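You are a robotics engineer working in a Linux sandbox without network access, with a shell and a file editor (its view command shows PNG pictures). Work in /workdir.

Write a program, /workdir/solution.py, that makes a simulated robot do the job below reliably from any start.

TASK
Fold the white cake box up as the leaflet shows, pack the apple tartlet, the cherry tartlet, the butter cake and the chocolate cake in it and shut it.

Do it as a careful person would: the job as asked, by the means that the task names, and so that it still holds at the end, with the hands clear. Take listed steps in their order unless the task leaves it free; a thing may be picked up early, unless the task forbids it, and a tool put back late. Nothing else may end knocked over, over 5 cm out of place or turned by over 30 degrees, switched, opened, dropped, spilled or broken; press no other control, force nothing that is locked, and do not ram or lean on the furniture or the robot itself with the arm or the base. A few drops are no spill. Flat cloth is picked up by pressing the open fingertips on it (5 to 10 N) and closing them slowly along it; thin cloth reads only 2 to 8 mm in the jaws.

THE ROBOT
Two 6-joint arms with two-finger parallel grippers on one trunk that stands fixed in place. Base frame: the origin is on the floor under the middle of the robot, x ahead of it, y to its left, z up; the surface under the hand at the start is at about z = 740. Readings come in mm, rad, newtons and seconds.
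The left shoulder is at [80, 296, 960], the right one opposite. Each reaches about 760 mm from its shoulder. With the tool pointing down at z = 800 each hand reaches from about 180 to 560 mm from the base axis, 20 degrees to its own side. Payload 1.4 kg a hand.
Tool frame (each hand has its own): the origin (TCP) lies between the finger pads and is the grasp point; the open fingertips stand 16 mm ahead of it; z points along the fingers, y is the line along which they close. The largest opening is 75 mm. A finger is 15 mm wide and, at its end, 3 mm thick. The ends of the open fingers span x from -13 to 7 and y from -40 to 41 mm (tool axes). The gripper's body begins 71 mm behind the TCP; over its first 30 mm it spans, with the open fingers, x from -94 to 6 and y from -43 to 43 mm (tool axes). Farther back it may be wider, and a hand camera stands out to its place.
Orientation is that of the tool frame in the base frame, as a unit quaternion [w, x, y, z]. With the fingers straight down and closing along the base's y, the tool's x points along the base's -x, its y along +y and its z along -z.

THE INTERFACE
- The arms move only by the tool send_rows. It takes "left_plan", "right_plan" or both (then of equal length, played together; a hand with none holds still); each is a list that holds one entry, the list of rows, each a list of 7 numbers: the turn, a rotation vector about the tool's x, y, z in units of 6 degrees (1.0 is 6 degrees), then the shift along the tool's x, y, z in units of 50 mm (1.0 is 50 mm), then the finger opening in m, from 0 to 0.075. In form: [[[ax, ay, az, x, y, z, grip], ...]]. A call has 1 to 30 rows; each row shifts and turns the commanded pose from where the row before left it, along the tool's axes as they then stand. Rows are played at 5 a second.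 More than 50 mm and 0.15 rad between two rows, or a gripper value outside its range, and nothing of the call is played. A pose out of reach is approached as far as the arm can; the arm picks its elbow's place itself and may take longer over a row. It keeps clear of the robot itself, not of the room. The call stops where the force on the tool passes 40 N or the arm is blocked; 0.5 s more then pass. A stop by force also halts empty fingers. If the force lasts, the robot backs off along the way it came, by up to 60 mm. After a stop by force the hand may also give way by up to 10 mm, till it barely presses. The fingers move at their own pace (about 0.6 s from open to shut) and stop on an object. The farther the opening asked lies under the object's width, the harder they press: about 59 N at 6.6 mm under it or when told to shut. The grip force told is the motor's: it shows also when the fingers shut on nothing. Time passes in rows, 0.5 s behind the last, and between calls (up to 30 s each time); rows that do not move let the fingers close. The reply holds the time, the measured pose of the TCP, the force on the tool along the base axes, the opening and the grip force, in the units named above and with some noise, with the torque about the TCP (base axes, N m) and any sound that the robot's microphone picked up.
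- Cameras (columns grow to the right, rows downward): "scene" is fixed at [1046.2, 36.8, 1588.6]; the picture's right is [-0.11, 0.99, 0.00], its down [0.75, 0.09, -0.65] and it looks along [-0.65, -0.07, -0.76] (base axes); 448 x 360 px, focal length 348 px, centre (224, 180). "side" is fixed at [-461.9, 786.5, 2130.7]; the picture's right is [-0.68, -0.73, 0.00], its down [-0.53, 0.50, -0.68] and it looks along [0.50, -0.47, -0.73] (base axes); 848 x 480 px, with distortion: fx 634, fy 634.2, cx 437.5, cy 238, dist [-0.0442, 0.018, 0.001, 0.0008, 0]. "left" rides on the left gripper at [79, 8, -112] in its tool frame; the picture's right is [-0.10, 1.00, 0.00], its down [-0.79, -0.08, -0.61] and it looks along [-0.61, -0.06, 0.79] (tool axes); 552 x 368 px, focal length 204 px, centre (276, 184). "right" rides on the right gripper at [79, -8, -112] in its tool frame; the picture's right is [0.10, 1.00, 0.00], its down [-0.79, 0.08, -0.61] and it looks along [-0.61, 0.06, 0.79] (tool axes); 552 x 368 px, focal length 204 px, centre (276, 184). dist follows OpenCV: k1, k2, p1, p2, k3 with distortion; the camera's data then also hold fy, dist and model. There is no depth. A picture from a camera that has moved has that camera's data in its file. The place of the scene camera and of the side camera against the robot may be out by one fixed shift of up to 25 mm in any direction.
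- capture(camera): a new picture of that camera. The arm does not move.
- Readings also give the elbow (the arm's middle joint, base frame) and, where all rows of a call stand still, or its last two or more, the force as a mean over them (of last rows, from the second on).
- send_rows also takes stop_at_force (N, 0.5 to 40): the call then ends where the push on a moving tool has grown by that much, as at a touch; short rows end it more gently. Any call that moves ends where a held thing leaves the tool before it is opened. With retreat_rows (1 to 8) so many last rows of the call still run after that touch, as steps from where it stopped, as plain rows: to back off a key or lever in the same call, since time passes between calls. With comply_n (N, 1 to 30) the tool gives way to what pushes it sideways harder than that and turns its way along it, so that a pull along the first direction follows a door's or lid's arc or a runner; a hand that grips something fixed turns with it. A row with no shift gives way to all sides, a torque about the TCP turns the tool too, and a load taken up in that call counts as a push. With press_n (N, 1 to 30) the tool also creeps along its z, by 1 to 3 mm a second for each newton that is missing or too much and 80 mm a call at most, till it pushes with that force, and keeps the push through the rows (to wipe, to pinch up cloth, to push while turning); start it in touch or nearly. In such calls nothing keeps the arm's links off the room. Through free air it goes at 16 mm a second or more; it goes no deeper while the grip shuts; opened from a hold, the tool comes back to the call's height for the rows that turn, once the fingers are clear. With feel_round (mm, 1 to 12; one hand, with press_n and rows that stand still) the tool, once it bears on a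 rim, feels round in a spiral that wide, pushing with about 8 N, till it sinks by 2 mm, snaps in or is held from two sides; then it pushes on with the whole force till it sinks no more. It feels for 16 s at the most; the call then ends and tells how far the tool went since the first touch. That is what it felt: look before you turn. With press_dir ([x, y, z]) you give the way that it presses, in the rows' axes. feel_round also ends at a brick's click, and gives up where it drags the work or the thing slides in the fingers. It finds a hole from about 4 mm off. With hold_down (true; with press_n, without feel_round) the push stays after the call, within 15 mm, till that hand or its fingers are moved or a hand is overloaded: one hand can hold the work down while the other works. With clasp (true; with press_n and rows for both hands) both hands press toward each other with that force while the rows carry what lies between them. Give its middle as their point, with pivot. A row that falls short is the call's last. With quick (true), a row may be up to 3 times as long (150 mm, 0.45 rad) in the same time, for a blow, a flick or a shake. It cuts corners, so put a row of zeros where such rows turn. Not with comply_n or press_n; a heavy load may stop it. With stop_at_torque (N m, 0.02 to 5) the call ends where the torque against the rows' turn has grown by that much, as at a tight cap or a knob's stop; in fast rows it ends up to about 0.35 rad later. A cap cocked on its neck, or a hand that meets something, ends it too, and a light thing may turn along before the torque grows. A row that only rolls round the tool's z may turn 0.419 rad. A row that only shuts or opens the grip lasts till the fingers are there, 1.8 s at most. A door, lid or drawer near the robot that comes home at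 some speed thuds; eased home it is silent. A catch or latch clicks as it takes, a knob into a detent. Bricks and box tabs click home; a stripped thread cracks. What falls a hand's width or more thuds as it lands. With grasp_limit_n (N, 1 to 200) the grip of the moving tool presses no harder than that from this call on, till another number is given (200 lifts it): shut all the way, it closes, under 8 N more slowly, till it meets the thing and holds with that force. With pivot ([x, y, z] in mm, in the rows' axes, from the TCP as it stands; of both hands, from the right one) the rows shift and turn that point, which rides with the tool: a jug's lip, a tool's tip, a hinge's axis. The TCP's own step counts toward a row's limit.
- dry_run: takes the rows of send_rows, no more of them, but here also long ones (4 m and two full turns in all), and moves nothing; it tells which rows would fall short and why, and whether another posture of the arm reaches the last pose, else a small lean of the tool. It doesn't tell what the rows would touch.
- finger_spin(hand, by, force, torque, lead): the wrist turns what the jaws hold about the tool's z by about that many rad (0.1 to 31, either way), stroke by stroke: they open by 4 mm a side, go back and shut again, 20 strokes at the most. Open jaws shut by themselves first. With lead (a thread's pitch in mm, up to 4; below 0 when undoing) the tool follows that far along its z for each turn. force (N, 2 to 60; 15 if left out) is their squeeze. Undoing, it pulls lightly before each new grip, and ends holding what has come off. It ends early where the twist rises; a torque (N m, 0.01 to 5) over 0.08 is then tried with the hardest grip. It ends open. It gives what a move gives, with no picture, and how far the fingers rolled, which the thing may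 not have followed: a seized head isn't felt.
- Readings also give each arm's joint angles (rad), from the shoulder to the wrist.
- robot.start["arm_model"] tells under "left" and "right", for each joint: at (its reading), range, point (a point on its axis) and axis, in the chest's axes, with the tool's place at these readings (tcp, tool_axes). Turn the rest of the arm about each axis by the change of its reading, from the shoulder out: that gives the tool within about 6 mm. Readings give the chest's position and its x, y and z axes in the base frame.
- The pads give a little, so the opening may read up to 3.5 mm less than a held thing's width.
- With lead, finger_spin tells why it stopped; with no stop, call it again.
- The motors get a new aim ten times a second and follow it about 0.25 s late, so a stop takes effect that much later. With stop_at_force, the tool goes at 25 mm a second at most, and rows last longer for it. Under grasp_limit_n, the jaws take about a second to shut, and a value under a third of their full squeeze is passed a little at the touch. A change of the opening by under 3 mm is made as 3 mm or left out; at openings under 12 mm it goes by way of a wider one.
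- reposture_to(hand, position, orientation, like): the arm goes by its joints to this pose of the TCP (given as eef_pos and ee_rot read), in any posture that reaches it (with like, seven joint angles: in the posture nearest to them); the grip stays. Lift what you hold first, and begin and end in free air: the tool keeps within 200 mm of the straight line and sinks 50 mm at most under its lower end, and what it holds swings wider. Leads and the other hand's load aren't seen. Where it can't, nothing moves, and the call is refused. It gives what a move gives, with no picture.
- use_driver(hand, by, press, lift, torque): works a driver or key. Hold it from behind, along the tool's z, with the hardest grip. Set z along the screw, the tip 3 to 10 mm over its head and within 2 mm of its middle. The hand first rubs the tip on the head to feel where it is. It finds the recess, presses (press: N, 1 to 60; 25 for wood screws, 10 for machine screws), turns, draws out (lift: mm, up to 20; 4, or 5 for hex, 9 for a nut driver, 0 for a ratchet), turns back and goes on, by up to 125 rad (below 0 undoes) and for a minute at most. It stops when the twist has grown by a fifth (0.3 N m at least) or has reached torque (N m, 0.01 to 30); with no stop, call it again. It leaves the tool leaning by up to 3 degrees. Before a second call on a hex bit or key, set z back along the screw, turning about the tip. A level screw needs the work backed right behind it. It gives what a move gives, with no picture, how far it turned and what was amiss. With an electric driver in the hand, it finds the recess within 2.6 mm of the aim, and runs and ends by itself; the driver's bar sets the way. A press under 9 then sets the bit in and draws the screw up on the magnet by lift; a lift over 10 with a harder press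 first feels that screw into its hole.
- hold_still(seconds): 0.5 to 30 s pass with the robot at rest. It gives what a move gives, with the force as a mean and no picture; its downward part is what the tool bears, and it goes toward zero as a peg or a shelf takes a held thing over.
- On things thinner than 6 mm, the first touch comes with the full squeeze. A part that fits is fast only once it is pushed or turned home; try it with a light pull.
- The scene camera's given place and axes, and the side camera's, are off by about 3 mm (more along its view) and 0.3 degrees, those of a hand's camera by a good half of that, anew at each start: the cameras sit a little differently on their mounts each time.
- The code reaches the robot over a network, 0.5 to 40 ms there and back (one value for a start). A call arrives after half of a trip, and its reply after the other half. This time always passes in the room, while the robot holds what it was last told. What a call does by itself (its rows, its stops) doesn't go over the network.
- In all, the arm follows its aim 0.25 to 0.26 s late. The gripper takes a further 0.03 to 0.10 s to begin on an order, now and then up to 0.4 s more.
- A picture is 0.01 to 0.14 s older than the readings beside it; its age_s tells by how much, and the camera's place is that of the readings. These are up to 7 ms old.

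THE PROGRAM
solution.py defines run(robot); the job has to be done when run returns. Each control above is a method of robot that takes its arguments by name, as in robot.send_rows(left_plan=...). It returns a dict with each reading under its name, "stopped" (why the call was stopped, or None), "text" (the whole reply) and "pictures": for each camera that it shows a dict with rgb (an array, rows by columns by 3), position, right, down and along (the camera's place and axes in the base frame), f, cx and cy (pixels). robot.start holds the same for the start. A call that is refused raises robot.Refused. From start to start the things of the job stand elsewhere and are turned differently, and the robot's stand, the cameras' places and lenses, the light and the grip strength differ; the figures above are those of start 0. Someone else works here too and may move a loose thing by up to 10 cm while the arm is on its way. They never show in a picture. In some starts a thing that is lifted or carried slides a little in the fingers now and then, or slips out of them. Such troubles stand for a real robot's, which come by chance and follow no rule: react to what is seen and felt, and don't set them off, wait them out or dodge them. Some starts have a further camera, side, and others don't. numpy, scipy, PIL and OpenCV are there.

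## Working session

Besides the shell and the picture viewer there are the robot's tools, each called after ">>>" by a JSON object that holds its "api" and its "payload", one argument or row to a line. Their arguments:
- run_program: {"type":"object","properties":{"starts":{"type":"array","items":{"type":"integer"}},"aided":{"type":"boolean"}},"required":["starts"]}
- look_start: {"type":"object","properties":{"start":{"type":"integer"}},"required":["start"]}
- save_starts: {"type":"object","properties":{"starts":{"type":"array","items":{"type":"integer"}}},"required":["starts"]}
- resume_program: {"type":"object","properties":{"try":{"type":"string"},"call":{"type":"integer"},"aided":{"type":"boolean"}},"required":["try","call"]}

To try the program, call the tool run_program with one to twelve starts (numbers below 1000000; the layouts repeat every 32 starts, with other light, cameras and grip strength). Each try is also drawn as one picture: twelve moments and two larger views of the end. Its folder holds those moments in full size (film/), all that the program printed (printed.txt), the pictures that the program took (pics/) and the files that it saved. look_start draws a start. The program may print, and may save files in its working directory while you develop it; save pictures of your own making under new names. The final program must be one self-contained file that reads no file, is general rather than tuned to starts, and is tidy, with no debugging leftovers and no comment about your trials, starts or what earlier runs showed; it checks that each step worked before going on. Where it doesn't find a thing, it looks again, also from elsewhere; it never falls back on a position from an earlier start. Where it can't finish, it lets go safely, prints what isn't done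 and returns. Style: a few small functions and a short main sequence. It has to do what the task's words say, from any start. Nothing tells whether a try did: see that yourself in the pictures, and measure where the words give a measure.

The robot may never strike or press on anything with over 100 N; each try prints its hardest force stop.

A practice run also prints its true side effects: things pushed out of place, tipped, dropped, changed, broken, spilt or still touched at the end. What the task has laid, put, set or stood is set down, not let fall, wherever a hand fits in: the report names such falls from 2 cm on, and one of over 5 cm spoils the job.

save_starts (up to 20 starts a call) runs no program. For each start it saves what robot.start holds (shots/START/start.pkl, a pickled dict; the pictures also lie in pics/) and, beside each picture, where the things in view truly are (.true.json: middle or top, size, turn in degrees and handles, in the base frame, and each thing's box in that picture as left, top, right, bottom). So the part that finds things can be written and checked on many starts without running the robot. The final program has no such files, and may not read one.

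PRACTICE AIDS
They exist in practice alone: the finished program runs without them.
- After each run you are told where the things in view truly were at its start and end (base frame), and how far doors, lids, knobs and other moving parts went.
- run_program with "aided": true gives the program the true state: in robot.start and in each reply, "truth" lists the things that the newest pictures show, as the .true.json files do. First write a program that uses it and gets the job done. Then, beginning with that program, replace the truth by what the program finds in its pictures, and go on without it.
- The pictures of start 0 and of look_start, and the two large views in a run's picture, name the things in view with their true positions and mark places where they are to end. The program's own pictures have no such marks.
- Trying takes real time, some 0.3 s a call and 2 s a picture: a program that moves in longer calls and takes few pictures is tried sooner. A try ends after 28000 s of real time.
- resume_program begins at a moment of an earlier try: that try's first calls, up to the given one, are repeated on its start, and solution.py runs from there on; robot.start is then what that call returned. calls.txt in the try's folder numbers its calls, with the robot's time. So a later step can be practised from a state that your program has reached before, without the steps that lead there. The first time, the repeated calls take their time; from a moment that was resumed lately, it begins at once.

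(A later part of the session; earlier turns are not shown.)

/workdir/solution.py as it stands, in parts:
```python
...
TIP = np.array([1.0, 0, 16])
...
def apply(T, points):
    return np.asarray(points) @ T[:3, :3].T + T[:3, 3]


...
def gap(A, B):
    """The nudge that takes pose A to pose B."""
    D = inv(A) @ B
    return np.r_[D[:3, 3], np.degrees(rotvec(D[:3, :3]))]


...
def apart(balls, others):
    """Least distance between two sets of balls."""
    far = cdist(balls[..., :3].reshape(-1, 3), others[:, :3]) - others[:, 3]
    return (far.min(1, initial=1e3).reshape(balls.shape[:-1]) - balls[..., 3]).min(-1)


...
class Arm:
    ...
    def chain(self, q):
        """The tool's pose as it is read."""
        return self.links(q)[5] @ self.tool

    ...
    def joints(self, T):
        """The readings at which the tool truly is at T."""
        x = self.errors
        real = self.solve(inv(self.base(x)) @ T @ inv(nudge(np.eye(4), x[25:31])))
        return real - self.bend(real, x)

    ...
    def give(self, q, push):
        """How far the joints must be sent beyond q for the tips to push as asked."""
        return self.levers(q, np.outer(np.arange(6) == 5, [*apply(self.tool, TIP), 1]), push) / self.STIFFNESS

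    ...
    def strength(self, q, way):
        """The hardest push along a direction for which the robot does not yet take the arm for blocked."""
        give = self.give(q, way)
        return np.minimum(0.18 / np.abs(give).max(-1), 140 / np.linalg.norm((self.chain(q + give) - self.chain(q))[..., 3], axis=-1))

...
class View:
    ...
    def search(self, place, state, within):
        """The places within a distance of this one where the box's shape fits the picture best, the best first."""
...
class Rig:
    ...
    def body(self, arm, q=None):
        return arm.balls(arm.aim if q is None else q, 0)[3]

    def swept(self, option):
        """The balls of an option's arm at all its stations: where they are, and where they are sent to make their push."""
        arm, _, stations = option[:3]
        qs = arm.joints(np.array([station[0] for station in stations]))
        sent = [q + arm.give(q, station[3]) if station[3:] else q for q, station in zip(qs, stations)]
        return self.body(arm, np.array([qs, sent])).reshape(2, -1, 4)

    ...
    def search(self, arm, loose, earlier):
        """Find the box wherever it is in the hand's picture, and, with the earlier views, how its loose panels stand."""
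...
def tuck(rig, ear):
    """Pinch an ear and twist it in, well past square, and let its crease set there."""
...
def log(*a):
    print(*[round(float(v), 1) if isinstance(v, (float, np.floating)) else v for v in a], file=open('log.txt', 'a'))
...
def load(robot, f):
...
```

```bash
cd /workdir; tools/R; grep -v ": ok" /tmp/dry_all.txt
```

```text
1 steps 9 moves 0 stops 0 short 0 [05 tuck right front ear: missed the right front ear] [06 tuck right front ear: missed the right front ear] [07 tuck right front ear: missed the right front ear] [08 tuck right front ear: missed the right front ear] [09 tuck right front ear: missed the right front ear] | Not done: tuck right front ear .. Not done: shut lid
2 steps 15 moves 2 stops 0 short 0 [05 tuck right front ear: missed the right front ear] [06 tuck right front ear: missed the right front ear] [11 tip_forward front: the front is not seen to stay up] [12 tip_forward front: no good place for the box] [13 tip_forward front: no good place for the box] [14 tip_forward front: no good place for the box] [15 tip_forward front: no good place for the box] | Not done: tip forward front .. Not done: shut lid
3 steps 9 moves 0 stops 0 short 0 [05 tuck right front ear: missed the right front ear] [06 tuck right front ear: missed the right front ear] [07 tuck right front ear: missed the right front ear] [08 tuck right front ear: missed the right front ear] [09 tuck right front ear: missed the right front ear] | Not done: tuck right front ear .. Not done: shut lid
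4 steps 16 moves 5 stops 0 short 0  | Not done: lock tabs .. Not done: shut lid
6 steps 20 moves 5 stops 0 short 0  | Not done: lock tabs .. Not done: shut lid
7 steps 18 moves 5 stops 0 short 0 [05 tuck right front ear: missed the right front ear] [06 tuck right front ear: missed the right front ear] | Not done: lock tabs .. Not done: shut lid
8 steps 5 moves 0 stops 0 short 0 [01 pry right side: the right side is not seen to stay up] [02 pry right side: the right side is not seen to stay up] [03 pry right side: the right side is not seen to stay up] [04 pry right side: the right side is not seen to stay up] [05 pry right side: the right side is not seen to stay up] | Not done: pry right side .. Not done: shut lid
9 steps 9 moves 0 stops 0 short 0 [01 pry right side: the right side is not seen to stay up] [05 bend left side: the left side is not seen to stay up] [06 pry left side: the box is not as expected] [07 pry left side: the box is not as expected] [08 pry left side: the box is not as expected] [09 pry left side: the box is not as expected] | Not done: pry left side .. Not done: shut lid
10 steps 9 moves 0 stops 0 short 6 [05 tuck right front ear: an arm was stopped] [06 tuck right front ear: the right arm was stopped on its way] [07 tuck right front ear: the right arm was stopped on its way] [08 tuck right front ear: an arm was stopped] [09 tuck right front ear: the right arm was stopped on its way] | Not done: tuck right front ear .. Not done: shut lid
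11 steps 10 moves 0 stops 5 short 0 [04 bend left side: the left side is not seen to stay up] [06 tuck right front ear: an arm was stopped] [07 tuck right front ear: an arm was stopped] [08 tuck right front ear: an arm was stopped] [09 tuck right front ear: an arm was stopped] [10 tuck right front ear: an arm was stopped] | Not done: tuck right front ear .. Not done: shut lid
12 steps 12 moves 0 stops 0 short 0 [01 pry right side: the right side is not seen to stay up] [02 pry right side: the right side is not seen to stay up] [03 pry right side: the right side is not seen to stay up] [06 bend right side: the right side is not seen to stay up] [08 bend left side: the left side is not seen to stay up] [09 bend left side: the left side is not seen to stay up] [10 bend left side: the left side is not seen to stay up] [11 bend left side: the left side is not seen to stay up] [12 bend left side: the left side is not seen to stay up] | Not done: bend left side .. Not done: shut lid
13 steps 18 moves 4 stops 0 short 1 [09 tip_forward front: the front is not seen to stay up] [15 lock tabs: an arm was stopped] [16 roll_over front: the box is not as expected] [18 lock tabs: the box is not as expected] | Not done: lock tabs .. Not done: shut lid
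0: TROUBLE no good place for the box @84 after tip the box forward at [480.  75. -80.] sim 455s cpu 84s moves 4
3: TROUBLE no free way for the right arm @14 after pack right [333. 216. 766.] [-35. -28. 21.] lean 35 @14 at [420.  -0. -20.] sim 846s cpu 14s moves 6
21: TROUBLE no way to drag the box @1 after pry up the left side at [520. 147.  79.] sim 97s cpu 1s moves 0
22: TROUBLE no way to drag the box @3 after move [386. 13. 69.] [440. -50. 30.] @3 at [440. -50.  30.] sim 186s cpu 3s moves 1
23: TROUBLE no way to drag the box @1 after  at [490. 160. -43.] sim 31s cpu 1s moves 0
25: TROUBLE no way to drag the box @18 after move [380. 0. -60.] [360. 0. -50.] @18 at [360.   0. -50.] sim 463s cpu 18s moves 5
30: TROUBLE no way to drag the box @17 after move [340. 0. -30.] [360. 50. -10.] @17 at [360.  50. -10.] sim 960s cpu 17s moves 7
```

```bash
cd /workdir
f() { sed -E 's/ oF \[[^]]*\]//; s/ +/ /g' | cut -c1-${1:-230}; }
for s in 4 6 7 13; do echo "== $s"; awk '/STEP roll_over/{p=1} /STEP pry/{p=0} p' runs/048_start$s/log.txt | grep -vE "SAVED|RESYNC|moved off|pinched|plan move" | sed -E 's/ (l[bf]e|r[bf]e|ls|rs)=[-0-9.]+//g' | f 170 | head -17; done
```

```text
== 4
STEP roll_over front 497.8
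plan roll the front wall over ('right', 3.8) ('left', np.float64(5.9))
 look240 126 149 210 [-0.7 -0.6 -0.4 -0.2 0. 0. ] 
 look243 94 107 120 [-0. 0.9 0.5 -0. -0.2 0.3] front:20.1/20.0 
 244 behind off [ 2.4 0.4 -1.8] [-0.4 -0.1 -0.2] F [-0.3 -0.2 0.6] w 12.0 0.1 | [401. -6. 741. -50. 0.] fro=20.0
 247 rolled off [ 4.7 -0. -3.5] [-0.2 -0.9 -0.7] F [-0.2 3.2 4.4] w 47.8 1.4 | [401. -6. 741. -50. 0.] fro=87.0 inn=26.8 top=93.4
 249 down off [ 3.8 -0.3 -1.2] [-0.2 -0.7 -0.7] F [ 0.1 -0.8 5.3] w 36.5 3.3 | [402. -6. 741. -50. 0.] fro=90.5 inn=47.8 top=97.6
 251 squeezed off [ 5.3 2.4 -0.6] [ 0.1 -1. -0.4] F [ 0.9 0. -1. ] w 9.0 17.9 | [404. -5. 741. -50. 0.] fro=90.0 inn=108.3 top=71.9
 255 standing 0 off [5.8 0.8 0.5] [ 0. -1.1 -0.3] F [ 1.3 0.2 -0.1] w 23.8 0.1 | [404. -5. 742. -50. 0.] fro=51.9 inn=62.8 top=52.4
 look256 40 55 127 [-3. 0.3 0.8 0. 0.1 -0.2] 
STEP lock tabs 546.0
plan press the tabs home ('left', 0.0)
 look259 34 37 134 [-3.6 2.7 -2.2 0.2 -0.1 0. ] 
 261 pressed off [-8.6 0.6 -3.5] [ 0.3 1.4 -0.5] F [-0.5 0. 32.2] w 0.0 37.7 | [404. -5. 741. -50. 0.] fro=52.6 inn=73.6 top=49.2
 264 locked 0 off [-1. 1.2 3.5] [ 0.5 0.1 -0.4] F [ 4. -0. 0.7] w 0.0 37.8 | [404. -5. 742. -50. 0.] fro=51.7 inn=63.4 top=49.5
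 look265 38 40 134 [-0.6 0.9 -0.4 0.1 -0.2 0.2] 
STEP lock tabs 564.9
== 6
STEP roll_over front 444.3
 look215 150 172 279 [ 3.2 0.6 -0.7 -0.1 -0.6 0.3] right side:86.3/86.6 
 look221 184 194 281 [ 0.9 0.4 -0.9 0. 0. 0.1] 
plan roll the front wall over ('right', 0.0) ('left', np.float64(4.6))
 look226 56 64 186 [-1.4 1.6 1.2 -0.5 0.2 -0.1] 
 look229 59 70 226 [-1.4 1.2 0.8 -0. -0.1 -0.1] front:19.9/20.3 
 230 behind off [-1.2 -2.3 -1.4] [-0.6 0.2 -0.2] F [ 0.2 -0.2 0.4] w 11.9 0.0 | [391. -28. 741. -41. 0.] fro=20.3
 233 rolled off [ 2.1 -0.7 -5. ] [-0.4 -0.5 -0.3] F [0.3 2.9 3.8] w 48.1 1.9 | [391. -28. 741. -41. 0.] fro=87.3 inn=20.4 top=96.4
STOP stopped in row 15 (right hand): the held thing left the tool; the commanded pose is now the measured one
 236 down off [ 3.6 11.6 -1.3] [ 2.5 -0.8 -0.3] F [0.2 2.4 0. ] w 36.2 3.2 | [402. -19. 742. -41. 0.] fro=88.2 inn=50.6 top=95.1
 238 squeezed off [ 3.2 14.1 -1.7] [ 3.1 -0.8 -0.6] F [ 1.2 1.9 -2.9] w 8.7 52.4 | [403. -16. 743. -41. 1.] fro=89.7 inn=104.3 top=76.1
 242 standing 0 off [0.4 0.7 0.3] [ 0.8 -0.1 -0.1] F [ 0.1 -0.9 -0.8] w 23.8 0.2 | [397. -21. 742. -41. 0.] fro=89.6 inn=102.1 top=76.8
 look243 142 183 269 [-6.4 -1.5 -0.8 -0.1 -0.1 -0.1] 
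STEP lock tabs 509.8
plan press the tabs home ('right', 0.0)
 look249 82 93 318 [-0.4 1. 1.4 0. -0.2 0.2] 
 251 pressed off [-1.9 -1.8 -5.8] [-0.1 0.3 -0. ] F [-0.4 -0.7 29.6] w 0.0 39.8 | [397. -21. 742. -41. 0.] fro=90.0 inn=89.5 top=89.6 heard=click, click
== 7
STEP roll_over front 615.4
 look286 195 216 302 [ 0.6 0.3 0.9 0. -0.2 0.1] right side:90.0/89.9 
 look292 192 212 298 [ 2.5 0.5 -1.3 0.1 -0.8 0.5] 
plan roll the front wall over ('right', 3.8) ('left', np.float64(1.0))
 look297 76 85 246 [-1.7 1.1 0.4 -0.2 0.1 -0. ] 
 look300 80 97 119 [-1.8 1.8 1.1 -0.1 -0. 0.1] front:19.8/19.1 
 301 behind off [-3.4 -0.8 -4.4] [-0.2 1. 0.2] F [-0.5 -1. 0.4] w 11.9 0.0 | [395. -74. 741. -40. 0.] fro=19.1
 304 rolled off [-0.5 -2.4 -7.9] [-0.5 0.5 -0.6] F [1.3 2. 4.9] w 48.6 1.1 | [395. -74. 741. -40. 0.] fro=88.6 inn=27.3 top=97.7
 306 down off [-2. 1. -2.2] [ 0.1 0.8 -0.6] F [ 0.5 -2.5 4.1] w 35.9 2.3 | [395. -74. 741. -40. 0.] fro=89.5 inn=49.1 top=97.3
 308 squeezed off [-0.4 1.8 -1.3] [ 0.2 0.3 -0.4] F [0.5 0.2 0.2] w 8.9 26.9 | [395. -73. 741. -40. 0.] fro=90.2 inn=108.9 top=71.3
 312 standing 0 off [-0.1 -0.4 -3. ] [-0.4 0.3 0.2] F [-0.6 -0.6 -1.2] w 23.8 0.0 | [395. -73. 742. -40. 0.] fro=89.7 inn=108.2 top=69.8
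 look313 82 107 143 [-0.3 -0.4 -0.1 0.1 -0. -0.2] 
STEP lock tabs 685.5
plan press the tabs home ('right', 0.0)
 look318 139 158 314 [ 0.4 0.9 -0.9 0. -0.3 0.4] 
 320 pressed off [-3. -4.3 -4.5] [-1. 1. 0.1] F [ 1.8 -0.5 32.1] w 0.0 46.1 | [395. -73. 741. -40. 0.] fro=89.7 inn=107.4 top=70.5
 323 locked 0 off [ 0.5 1.2 -1.4] [0.1 0.3 0.1] F [ 1.2 2.6 -0.6] w 0.0 46.0 | [395. -73. 742. -40. 0.] fro=89.7 inn=107.4 top=70.2
== 13
STEP roll_over front 492.9
plan roll the front wall over ('right', 0.0) ('left', np.float64(1.0))
 look231 104 129 255 [ 0.7 -1. -1.4 -0.2 0.3 -0. ] 
 look234 75 82 189 [ 0.9 -1.2 -0.4 0. -0.3 0.2] front:18.0/22.1 
 235 behind off [-2.8 -0.9 0.9] [-0.6 0.4 -0.1] F [1.3 0.5 0.9] w 11.7 0.0 | [330. 6. 741. -15. 0.] fro=22.1
 238 rolled off [-0. 1.6 5.1] [ 0.3 -0.4 -0.6] F [2.7 3.4 9.2] w 47.9 0.9 | [330. 6. 741. -15. 0.] fro=91.4 inn=22.8 top=77.2
 240 down off [-0.6 -1.3 35.8] [-0.1 0.4 -0.5] F [ 0.2 -5.6 22.2] w 37.4 7.6 | [330. 6. 741. -15. 0.] fro=87.1 inn=30.0 top=79.7
 242 squeezed off [-0.7 0.3 29.6] [0.2 0.2 0.1] F [ 0.3 -3.3 15.7] w 8.5 27.7 | [330. 6. 741. -15. 0.] fro=90.5 inn=111.8 top=68.1
 246 standing 0 off [ 1.1 -1.2 0.4] [-0.4 -0.1 -0.1] F [-0.1 0.2 -0.1] w 23.5 0.2 | [330. 7. 742. -15. 0.] fro=52.2 inn=65.1 top=44.4
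 look247 36 47 227 [ 1.5 -0.9 -0.5 0.1 -0.2 0.1] 
STEP lock tabs 531.8
plan press the tabs home ('right', 0.0)
 look250 59 63 329 [ 2.4 -0.2 0.3 -0.1 -0.3 0.3] 
 252 pressed off [-3.3 2.8 -5.3] [0.3 0.2 0.1] F [-0.7 0.1 27.8] w 0.0 40.3 | [330. 7. 741. -15. 0.] fro=56.0 inn=80.8 top=41.8
 255 locked 0 off [-0.8 2.1 1. ] [-0.4 -0.2 0.4] F [-1. -0.7 -0.1] w 0.0 39.9 | [330. 7. 742. -15. 0.] fro=52.0 inn=65.1 top=42.8
 look256 63 70 323 [ 1.2 0.4 0.7 0.1 0.1 -0.1] 
STEP lock tabs 546.8
```

```bash
cd /workdir && f() { sed -E 's/ oF \[[^]]*\]//; s/ +/ /g' | cut -c1-${1:-230}; }
for s in 6 7; do grep -E "pressed|locked" runs/048_start$s/log.txt | sed -E 's/ (l[bf]e|r[bf]e|ls|rs)=[-0-9.]+//g' | f 170; done; grep -c "STEP lock" runs/048_start6/log.txt; ls runs/048_start7/pics | sed -n '95,125p' | tr '\n' ' '; grep -n "capture" runs/048_start7/calls.txt | awk -F: '{print $2}' | awk '{n++; if ($1==308||$1==312||$1==320) print n, $0}' | cut -c1-80
```

```text
 251 pressed off [-1.9 -1.8 -5.8] [-0.1 0.3 -0. ] F [-0.4 -0.7 29.6] w 0.0 39.8 | [397. -21. 742. -41. 0.] fro=90.0 inn=89.5 top=89.6 heard=click, click
 254 locked 2 off [-0.2 -0.2 0.6] [ 0.4 0.1 -0.1] F [ 0.5 -0.5 -0.7] w 0.0 40.6 | [397. -21. 742. -41. 0.] fro=89.4 inn=89.4 top=89.7
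 285 pressed off [ 5.2 -1.6 -5.8] [ 0.1 -1.4 -0. ] F [ 0. 0. 28.8] w 0.0 40.1 | [334. -7. 742. -92. 0.] fro=89.4 inn=87.7 top=91.4
 288 locked 0 off [0.7 0.9 1. ] [ 0.2 -0.1 -0.1] F [ 0. -0.5 -1.2] w 0.0 39.6 | [334. -7. 742. -92. 0.] fro=89.4 inn=85.6 top=93.5
 293 pressed off [ 5.5 -1. -4.9] [ 0.3 -1.4 -0. ] F [ 0.6 0.5 29.6] w 0.0 40.2 | [334. -7. 742. -92. 0.] fro=89.5 inn=85.4 top=93.7
 296 locked 0 off [0. 1.7 1.6] [ 0.3 -0.2 -0.1] F [ 1.3 0.6 -0.4] w 0.0 39.3 | [334. -7. 742. -92. 0.] fro=89.4 inn=84.8 top=94.3
 301 pressed off [ 6.2 -1.6 -5.7] [ 0.1 -1.4 -0.2] F [ 1.3 0.3 29.6] w 0.0 40.1 | [334. -7. 742. -92. 0.] fro=89.5 inn=84.8 top=94.3
 304 locked 0 off [-0.7 1.8 1.6] [ 0.6 0.1 -0.2] F [ 0.5 1. -0.2] w 0.0 39.8 | [334. -7. 742. -92. 0.] fro=89.4 inn=84.8 top=94.3
 412 pressed off [ 8.5 0.4 -8. ] [ 0.4 -1.4 0.5] F [ 0.5 1.8 29. ] w 0.0 40.1 | [ 392. -2. 742. -160. 0.] bac=39.8 fro=89.4 inn=86.9 top=92.3
 415 locked 0 off [ 2.2 -2. 0.3] [ 0.1 -0.4 0.5] F [ 1.5 0.9 -0.7] w 0.0 40.4 | [ 392. -2. 741. -160. 0.] bac=39.8 fro=89.4 inn=86.9 top=92.3
 320 pressed off [-3. -4.3 -4.5] [-1. 1. 0.1] F [ 1.8 -0.5 32.1] w 0.0 46.1 | [395. -73. 741. -40. 0.] fro=89.7 inn=107.4 top=70.5
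 323 locked 0 off [ 0.5 1.2 -1.4] [0.1 0.3 0.1] F [ 1.2 2.6 -0.6] w 0.0 46.0 | [395. -73. 742. -40. 0.] fro=89.7 inn=107.4 top=70.2
 328 pressed off [-3.9 -3.9 -4.5] [-1. 1. 0.2] F [ 1. -0.6 31. ] w 0.0 45.7 | [395. -73. 741. -40. 0.] fro=89.6 inn=106.8 top=70.7
 331 locked 0 off [-0.6 1.3 -1.3] [-0.1 0.4 0.4] F [-0.3 0.9 -1.8] w 0.0 45.7 | [395. -73. 742. -40. 0.] fro=89.6 inn=106.8 top=70.4
 336 pressed off [-3.5 -3.4 -5.4] [-0.6 1. 0.4] F [ 0.4 -1.1 30.1] w 0.0 46.1 | [395. -73. 741. -40. 0.] fro=89.6 inn=106.1 top=70.9
 339 locked 0 off [-1.4 0.3 -2.1] [-0. 0.4 0.5] F [-0.7 -2.3 -0.4] w 0.0 46.1 | [395. -73. 742. -40. 0.] fro=89.6 inn=106.3 top=70.4
 368 pressed off [ 3.2 -4.1 -6.2] [-0.8 -0.4 0.1] F [ 2.2 0. 30.4] w 0.0 45.1 | [334. -2. 741. -91. 0.] fro=53.4 inn=77.6 top=45.3
 371 locked 0 off [-0.6 -1. -0.1] [-0.4 0.5 0.1] F [-0. 0.5 -1.1] w 0.0 45.2 | [334. -3. 742. -91. 0.] fro=51.9 inn=63.6 top=49.5
 376 pressed off [ 4.2 -2.6 -6.3] [-0.5 -0.8 -0.2] F [ 0.8 0.4 29.9] w 0.0 45.2 | [334. -3. 741. -91. 0.] fro=53.0 inn=76.7 top=46.2
 379 locked 0 off [-0.2 -0.5 -0.8] [-0.4 0.5 -0.2] F [ 0.2 0.9 -1.6] w 0.0 45.4 | [334. -3. 742. -91. 0.] fro=51.9 inn=63.6 top=49.6
5
164_right.json 164_right.png 168_left.json 168_left.png 170_left.json 170_left.png 172_left.json 172_left.png 176_left.json 176_left.png 179_right.json 179_right.png 182_right.json 182_right.png 192_right.json 192_right.png 194_right.json 194_right.png 196_right.json 196_right.png 199_left.json 199_left.png 202_left.json 202_left.png 204_left.json 204_left.png 207_left.json 207_left.png 211_right.json 211_right.png 214_right.json 104 308 681.5 s capture
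105 312 685.5 s capture
108 320 700.7 s capture
```

```bash
cd /workdir && cat > tools/F <<'EOF'
#!/bin/bash
sed -E 's/ oF \[[^]]*\]//; s/ +/ /g; s/\[ /[/g; s/\. / /g; s/np.float64//g' | grep -v -E "^SAVED|^RESYNC" | cut -c1-${1:-200}
EOF
chmod +x tools/F
for s in 1 2 3 7 9 10 11 12; do echo -n "$s: "; awk '/STEP bend .* side/{p=1} /STEP tuck/{p=0} p' runs/048_start$s/log.txt | grep -E "^   at 160|bent" | sed -E 's/.*force ([-0-9.]+) lag ([-0-9.]+)/\1+\2/; s/.*\] (.*)$/=>\1;/; s/(bac|fro|l.e|r.e|lw|rw)=[-0-9.]+ ?//g' | head -8 | tr '\n' ' '; echo; done
echo; awk '/STEP tuck/{n++} n==1||n==2' runs/048_start1/log.txt | tools/F 190 | head -12; echo; awk '/STEP tuck/{n++} n==1' runs/048_start10/log.txt | tools/F 190 | head -9;  echo; awk '/STEP tuck/{n++} n==1' runs/048_start11/log.txt | tools/F 230 | head -6
```

```text
1: 4.2+4.1 6.6+3.2 8.6+2.8 =>ls=11.3 rs=144.7; 4.3+3.7 6.5+2.9 8.2+2.6 =>ls=143.6 rs=87.9; 
2: 4.1+2.1 5.4+1.8 6.5+1.7 =>ls=10.2 rs=143.3; 4.4+3.2 6.3+2.7 8.0+2.3 =>ls=139.6 rs=86.2; 
3: 3.6+4.1 6.0+3.1 7.9+2.1 =>ls=10.7 rs=147.3; 4.0+4.7 6.8+3.8 9.1+3.2 =>ls=147.5 rs=92.3; 
7: 3.1+3.2 5.0+2.3 6.4+0.5 =>ls=10.9 rs=157.0; 4.0+2.5 5.5+2.1 6.8+1.7 =>ls=141.1 rs=93.6; 
9: 4.0+1.9 5.1+1.6 6.1+1.4 =>ls=10.1 rs=143.6; 4.1+4.0 6.5+3.1 8.4+2.5 =>ls=147.3 rs=85.7; 
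10: 4.2+4.0 6.6+3.3 8.6+2.8 =>ls=10.7 rs=144.5; 4.0+3.4 6.1+3.0 7.9+2.4 =>ls=142.3 rs=86.7; 
11: 4.1+2.1 5.3+1.8 6.4+1.6 =>ls=10.9 rs=138.2; 5.6+-3.0 =>ls=66.5 rs=82.2; 3.6+2.3 5.0+1.9 
12: 5.2+-0.9 =>ls=10.0 rs=69.7; 2.4+1.5 =>ls=10.0 rs=137.4; 3.2+3.1 5.0+2.0 6.2+1.9 =>ls=143.0 rs=81.5; 

STEP tuck right front ear 216.5
plan fold the right front ear ('right', 6.2) ('left', (1.0))
 look103 103 113 196 [-1.6 0.7 0.5 0.3 -0 0.2] 
 look106 124 146 219 [-0.6 1.8 -0 0.1 -0.3 -0.2] right front ear:3.6/-17.9 right side:88.7/87.9 
 109 pinched off [0.6 2.1 0.8] [0.8 -0.3 -0.3] F [0.8 -0.6 0.5] w 0.0 41.3 | [424 -16 742 -70 0.] lbe=-12.8 rfe=-17.9 rs=87.9
TROUBLE missed the right front ear
 look117 168 187 283 [3.7 1.8 3.2 -0.1 -0.6 0.4] right front ear:3.6/-17.9 
 look124 180 224 338 [-2.8 2 3 0 0.7 -0.5] right front ear:3.6/-17.9 
survey [426.9 -18 -70.5] [424 -15 742 -70 0.] low 2 tall 6
STEP tuck right front ear 287.8
plan fold the right front ear ('right', (6.2)) ('left', (1.0))
 look132 103 115 190 [-0.4 -0.6 -0.8 0.1 0 0.1] 

STEP tuck right front ear 207.7
plan fold the right front ear ('right', 8.8) ('left', (0.0))
 look101 118 145 199 [1.8 1.9 1.2 -0 0 -0.2] 
 look104 121 130 180 [-0.1 1.6 0.5 0 -0.1 -0.1] right front ear:-14.0/-13.2 right side:90.0/86.7 
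 107 pinched off [2.1 2.7 0 ] [0.6 -0.7 0.1] F [1.8 0.1 -0.2] w 2.0 52.1 | [391 61 743 -112 1.] lbe=-8.9 ls=85.0 rbe=-13.2 rfe=49.7 rs=89.6
SHORT row 8 (row 8: the arm would meet the other arm; short by 2.0 mm
TROUBLE an arm was stopped
SHORT row 3 (row 3: the arm would meet the other arm; short by 18.0 mm
 look118 249 273 364 [5 -4.4 -4.7 0.1 0.6 -0.6] right front ear:50.0/36.7 

STEP tuck right front ear 298.8
plan fold the right front ear ('right', 1.2) ('left', (1.9))
 look138 106 109 121 [3.7 1.4 -2.6 -0.1 0.2 0.1] 
STOP stopped in row 13 (left hand): the arm was blocked (hand on something outside); the commanded pose is now the measured one
TROUBLE an arm was stopped
 look145 308 327 342 [2.3 0.8 4.2 0 -0.8 0.3] right front ear:0.0/-1.0 
```

```bash
cd /workdir && cat > /tmp/a.py <<'EOF'
import re, glob, numpy as np
for f in sorted(glob.glob('/workdir/runs/04[68]_*/log.txt')):
    out = []
    for l in open(f):
        if l.startswith('STEP'): step = l.split()[1:4]
        m = re.search(r'bent [\d.]+ off \[([^]]*)\]', l)
        if m and step[2] == 'side':
            s = 1 if step[1] == 'right' else -1; off = np.array(m[1].split(), float); t = re.search(step[1][0] + r's=([-\d.]+)', l)
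            a = np.radians(160); p = 35.5 * np.array([np.cos(a), np.sin(a)]) + 1.5 * np.array([np.sin(a), -np.cos(a)]) + [s * off[0], off[2]]
            r = np.hypot(*p); est = np.degrees(np.arctan2(p[1], p[0]) + np.arcsin(1.5 / r)) % 360
            if t and float(t[1]) > 100: out.append(f'{est:.0f}/{t[1]} r{r:.0f}')
    print(f[14:25], out)
EOF
python3 /tmp/a.py; sed -n '139,140p' runs/048_start11/calls.txt | cut -c1-200
cat > /tmp/b.py <<'EOF'
import sys; sys.path.insert(0, '/workdir')
from solution import *
import solution as S
S.log = print
for f, ear in (('048_start11/06', 'right front ear'), ('048_start10/05', 'right front ear')):
    rig = load(None, f)
    class Stop(Exception): pass
    def arrange(rig, what, plan, wishes):
        global got; got = plan(0); raise Stop
    S.arrange = arrange
    try: tuck(rig, ear)
    except Stop: pass
    opt, hold = got; arm, h = opt[0], hold[0]
    T = hold[2][1][0]; q = h.joints(T); give = h.give(q, -hold[4] * Z)
    print(f, 'hold at', apply(hold[3], TIP), 'force', hold[4], 'q', np.degrees(q), 'give', np.degrees(give), 'tip give', (h.chain(q + give) - h.chain(q))[:3, 3], 'rot', np.linalg.norm(gap(h.chain(q), h.chain(q + give))[3:]), 'strength', h.strength(q, -Z))
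    own = rig.swept(opt); balls, sent = rig.swept(hold)
    print('  apart', apart(balls, own[0]), apart(sent, own[1]), 'lean', np.degrees(np.arccos(-T[2, 2])))
    for st in opt[2][2:]:
        b = rig.body(arm, arm.joints(st[0])); hs = rig.body(h, q + give); d = cdist(b[:, :3], hs[:, :3]) - b[:, 3:] - hs[:, 3]
        print('   ', round(d.min()), np.unravel_index(d.argmin(), d.shape), end='')
    print()
EOF
python3 /tmp/b.py 2>&1 | sed 's/np.int64//g'
```

```text
046_start13 []
046_start20 ['149/142.8 r30', '148/144.5 r37']
046_start26 ['149/145.2 r37', '147/144.7 r32']
046_start5/ ['149/145.4 r38', '150/140.2 r33']
048_start1/ ['147/144.7 r31', '147/143.6 r32']
048_start10 ['150/144.5 r36', '148/142.3 r35']
048_start11 ['152/138.2 r36', '151/138.3 r32']
048_start12 ['151/137.4 r30', '152/143.0 r37']
048_start13 ['147/136.9 r23', '150/145.6 r43']
048_start2/ ['143/143.3 r29', '151/139.6 r38']
048_start3/ ['153/147.3 r32', '149/147.5 r36']
048_start4/ ['146/143.1 r26', '142/139.7 r20']
048_start6/ ['149/144.7 r34', '146/141.7 r34']
048_start7/ ['159/157.0 r34', '147/141.1 r32']
048_start8/ []
048_start9/ ['147/143.6 r24', '150/147.3 r34']
139 312.0 s send_rows
140 313.7 s send_rows
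048_start11/06 hold at [-60. 200.   5.] force 13.850968797583247 q [17.3 69.5 49.8 21.9 84.1 36.5] give [ 0.   6.2  3.7 10.3  2.8 -1.6] tip give [-78.9  34.  -98.6] rot 20.296295465808367 strength 13.8503937935142
  apart 32.58443417206573 32.58443417206573 lean 35.0
    78 ((24), (30))    53 ((24), (30))    43 ((25), (29))    40 ((25), (29))    47 ((25), (28))    62 ((1), (8))
048_start10/05 hold at [  0. 100.   3.] force 14.0 q [27.4 65.7 52.6 61.7 88.5 89.2] give [ 0.   4.9  2.4 -0.1  4.   0. ] tip give [-23.2  25.1 -52.1] rot 8.241533702357021 strength 29.76481117792548
  apart 25.446037665987312 28.642215972338747 lean 0.0
    36 ((24), (30))    35 ((24), (30))    35 ((24), (30))    37 ((24), (30))    32 ((4), (8))    29 ((4), (8))
```

```bash
cd /workdir && ls && wc -l src/*
```

```text
dev
pics
runs
shots
solution.py
src
start0
tools
view
  128 src/a_geo.py
   74 src/b_box.py
  163 src/c_arm.py
  162 src/d_vis.py
  106 src/dbg.py
  228 src/e_rig.py
   82 src/f_find.py
  204 src/g_plan.py
  224 src/h_fold.py
   93 src/i_pack.py
  123 src/j_shut.py
   49 src/k_main.py
 1636 total
```

```bash
cd /workdir && cat src/a_geo.py src/b_*.py
```

```text
import collections
import contextlib
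import functools
import itertools
import re

import cv2
import numpy as np
from scipy.sparse.csgraph import dijkstra
from scipy.spatial import KDTree
from scipy.spatial.distance import cdist

# Lengths are in mm, angles in degrees (joints: rad), forces in N. Poses are 4 x 4 matrices;
# the arm's kinematics and the distances also take stacks of them.
TABLE = 740.0
X, Y, Z = EYE = np.eye(3)
DOWN = np.diag([-1.0, 1, -1])
TIP = np.array([1.0, 0, 16])


class Trouble(Exception):
    """A step did not work out."""


def rot(v):
    return cv2.Rodrigues(np.asarray(v, float))[0]


def rotvec(R):
    return cv2.Rodrigues(np.ascontiguousarray(R))[0].ravel()


def turn(axis, degrees):
    return rot(np.radians(degrees) * np.asarray(axis, float))


def pose(p, R=EYE):
    T = np.eye(4)
    T[:3, :3], T[:3, 3] = R, p
    return T


def on_table(x, y, yaw=0):
    return pose([x, y, TABLE], turn(Z, yaw))


def swing(point, axis, degrees):
    """The motion that turns about an axis through a point."""
    R = turn(axis, degrees)
    return pose((EYE - R) @ point, R)


def inv(T):
    return pose(-T[:3, :3].T @ T[:3, 3], T[:3, :3].T)


def apply(T, points):
    return np.asarray(points) @ T[:3, :3].T + T[:3, 3]


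def nudge(T, v):
    return T @ pose(v[:3], rot(np.radians(v[3:6])))


def gap(A, B):
    """The nudge that takes pose A to pose B."""
    D = inv(A) @ B
    return np.r_[D[:3, 3], np.degrees(rotvec(D[:3, :3]))]


def line(A, B, step=15.0, angle=5.0):
    d = gap(A, B)
    n = int(max(np.linalg.norm(d[:3]) / step, np.linalg.norm(d[3:]) / angle)) + 1
    return [nudge(A, d * (k + 1) / n) for k in range(n)]


def square(M):
    u, _, vt = np.linalg.svd(np.array(M, float))
    return u @ vt


def unit(v):
    return np.asarray(v, float) / np.linalg.norm(v)


def wrap(degrees):
    return (degrees + 180) % 360 - 180


def tool_at(place, R, tip=TIP):
    """The tool's pose with orientation R and its point tip at the place given."""
    return pose(np.asarray(place, float) - R @ tip, R)


def backed(T, by):
    return T @ pose([0, 0, -by])


def block(T, low, high):
    """An obstacle: the cuboid between two corners in the frame T."""
    low, high = np.array(low, float), np.array(high, float)
    return np.c_[inv(T @ pose((low + high) / 2))[:3], (high - low) / 2]


def moved(T, balls):
    """Balls (x, y, z, radius) taken along by a pose."""
    return balls @ np.swapaxes(T * np.c_[np.ones((4, 3)), [0, 0, 0, 1]], -1, -2) + T[..., None, :, 3] * [1, 1, 1, 0]


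def room(balls, blocks):
    """Least distance between balls and blocks."""
    blocks, balls = np.float32(blocks).reshape(-1, 3, 5), np.float32(balls)
    x, y, z = (np.abs(balls[..., :3] @ blocks[:, k, :3].T + blocks[:, k, 3]) - blocks[:, k, 4] for k in range(3))
    deep = np.maximum(np.maximum(x, y), z)
    far = np.sqrt(sum(np.maximum(d, 0) ** 2 for d in (x, y, z))) + np.minimum(deep, 0)
    return (far - balls[..., 3:]).min((-1, -2), initial=1e3)


def apart(balls, others):
    """Least distance between two sets of balls."""
    far = cdist(balls[..., :3].reshape(-1, 3), others[:, :3]) - others[:, 3]
    return (far.min(1, initial=1e3).reshape(balls.shape[:-1]) - balls[..., 3]).min(-1)


def screwed(twist, angles):
    """The turns by these angles (rad) about the axis of a twist matrix."""
    angles = np.asarray(angles)[..., None, None]
    return np.eye(twist.shape[-1]) + np.sin(angles) * twist + (1 - np.cos(angles)) * (twist @ twist)
# The blank in its own frame: origin under the middle of the floor, x to the right side, y to the lid.
def mirrored(half):
    return half + [(-x, y) for x, y in half[::-1]]


def blank():
    """Each panel's parent, a point and the axis of its crease, and its outline."""
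    panels = {
        'floor': (None, None, None, mirrored([(86.5, -74), (86.5, 74)])),
        'front': ('floor', -74 * Y, -X, mirrored([(86.5, -121), (86.5, -74)])),
        'top': ('front', -121 * Y, -X, mirrored([(83.5, -128), (83.5, -121)])),
        'inner': ('top', -128 * Y, -X, mirrored([(30, -171.5), (31, -174.5), (64, -174.5), (65, -171.5), (81.3, -171.5), (83.7, -128)])),
        'back': ('floor', 74 * Y, X, mirrored([(86.5, 74), (86.5, 120.7)])),
        'lid': ('back', 120.7 * Y, X, mirrored([(83, 120.7), (83, 259)])),
        'flap': ('lid', 259 * Y, X, mirrored([(77.5, 259), (66, 297.5)])),
    }
    for hand, s in SIGN.items():
        side = hand + ' side'
        for name, parent, point, axis, outline in (
            (side, 'floor', s * 86.5 * X, -s * Y, [(86.5, -70.7), (134, -70.7), (134, 70.7), (86.5, 70.7)]),
            (hand + ' front ear', side, -70.7 * Y, -X, [(88.5, -129.5), (122, -129.5), (132, -111), (132, -70.7), (88.5, -70.7)]),
            (hand + ' back ear', side, 70.7 * Y, X, [(89, 70.7), (132, 70.7), (132, 105), (122, 124), (89, 124)]),
            (hand + ' wing', 'lid', s * 82 * X, -s * Y, [(82, 124.5), (98, 133.5), (111, 150), (121.5, 170), (121.5, 237), (82, 252)]),
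        ):
            panels[name] = parent, point, axis, [(s * x, y) for x, y in outline][::s]
    return panels


SIGN = {'right': 1, 'left': -1}
OPPOSITE = {'right': 'left', 'left': 'right'}
PANELS = blank()
SIDES, WINGS = ([f'{hand} {kind}' for hand in SIGN] for kind in ('side', 'wing'))
SLOTS = [[(s * 47.5 + a, -67 + b) for a, b in ((-18.3, -2.2), (-18.3, 2.2), (18.3, 2.2), (18.3, -2.2))] for s in (1, -1)]
SKIN = 1.5
MOVES = 'dx', 'dy', 'lift', 'spin', 'roll', 'pitch'


def panel_poses(box, state):
    """A state holds the creases' angles, and how the floor is moved from its place: dx, dy, lift, spin, roll (right end up), pitch (back end up)."""
    dx, dy, lift, spin, roll, pitch = (state.get(key, 0) for key in MOVES)
    poses = {'floor': box @ pose([dx, dy, lift + SKIN], turn(Z, spin)) @ swing(-86.5 * np.sign(roll) * X, -Y, roll) @ swing(-74 * np.sign(pitch) * Y, X, pitch)}
    for name, (parent, point, axis, _) in PANELS.items():
        if parent:
            poses[name] = poses[parent] @ swing(point, axis, state.get(name, 0))
    return poses


def sweep(*stops, step=5.0):
    """The states on the way through the stops; each stop names only what changes."""
    states = [stops[0]]
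    for stop in stops[1:]:
        last = states[-1]
        change = {key: stop[key] - last.get(key, 0) for key in stop}
        n = int(max(abs(by) / (3 if key in MOVES[:3] else 1) for key, by in change.items()) / step) + 1
        states += [{**last, **{key: stop[key] - by * (n - 1 - k) / n for key, by in change.items()}} for k in range(n)]
    return states


def bricks():
    """The panels as blocks in the flat blank. A wing tapers, so it takes three."""
    for name, (_, point, _, outline) in PANELS.items():
        s = np.sign(outline[0][0])
        for corners in [[(s * 82, a), (s * x, b)] for x, a, b in ((94, 127, 250), (107, 138, 245), (121.5, 160, 240))] if 'wing' in name else [outline]:
            yield name, block(np.eye(4), [*np.min(corners, 0), -SKIN], [*np.max(corners, 0), SKIN])


BRICK_NAMES, BRICKS = (np.array(column) for column in zip(*bricks()))


def panel_blocks(box, angles):
    poses = {name: inv(T) for name, T in panel_poses(box, angles).items()}
    return np.dstack([BRICKS[:, :, :4] @ [poses[name] for name in BRICK_NAMES], BRICKS[:, :, 4]])
```

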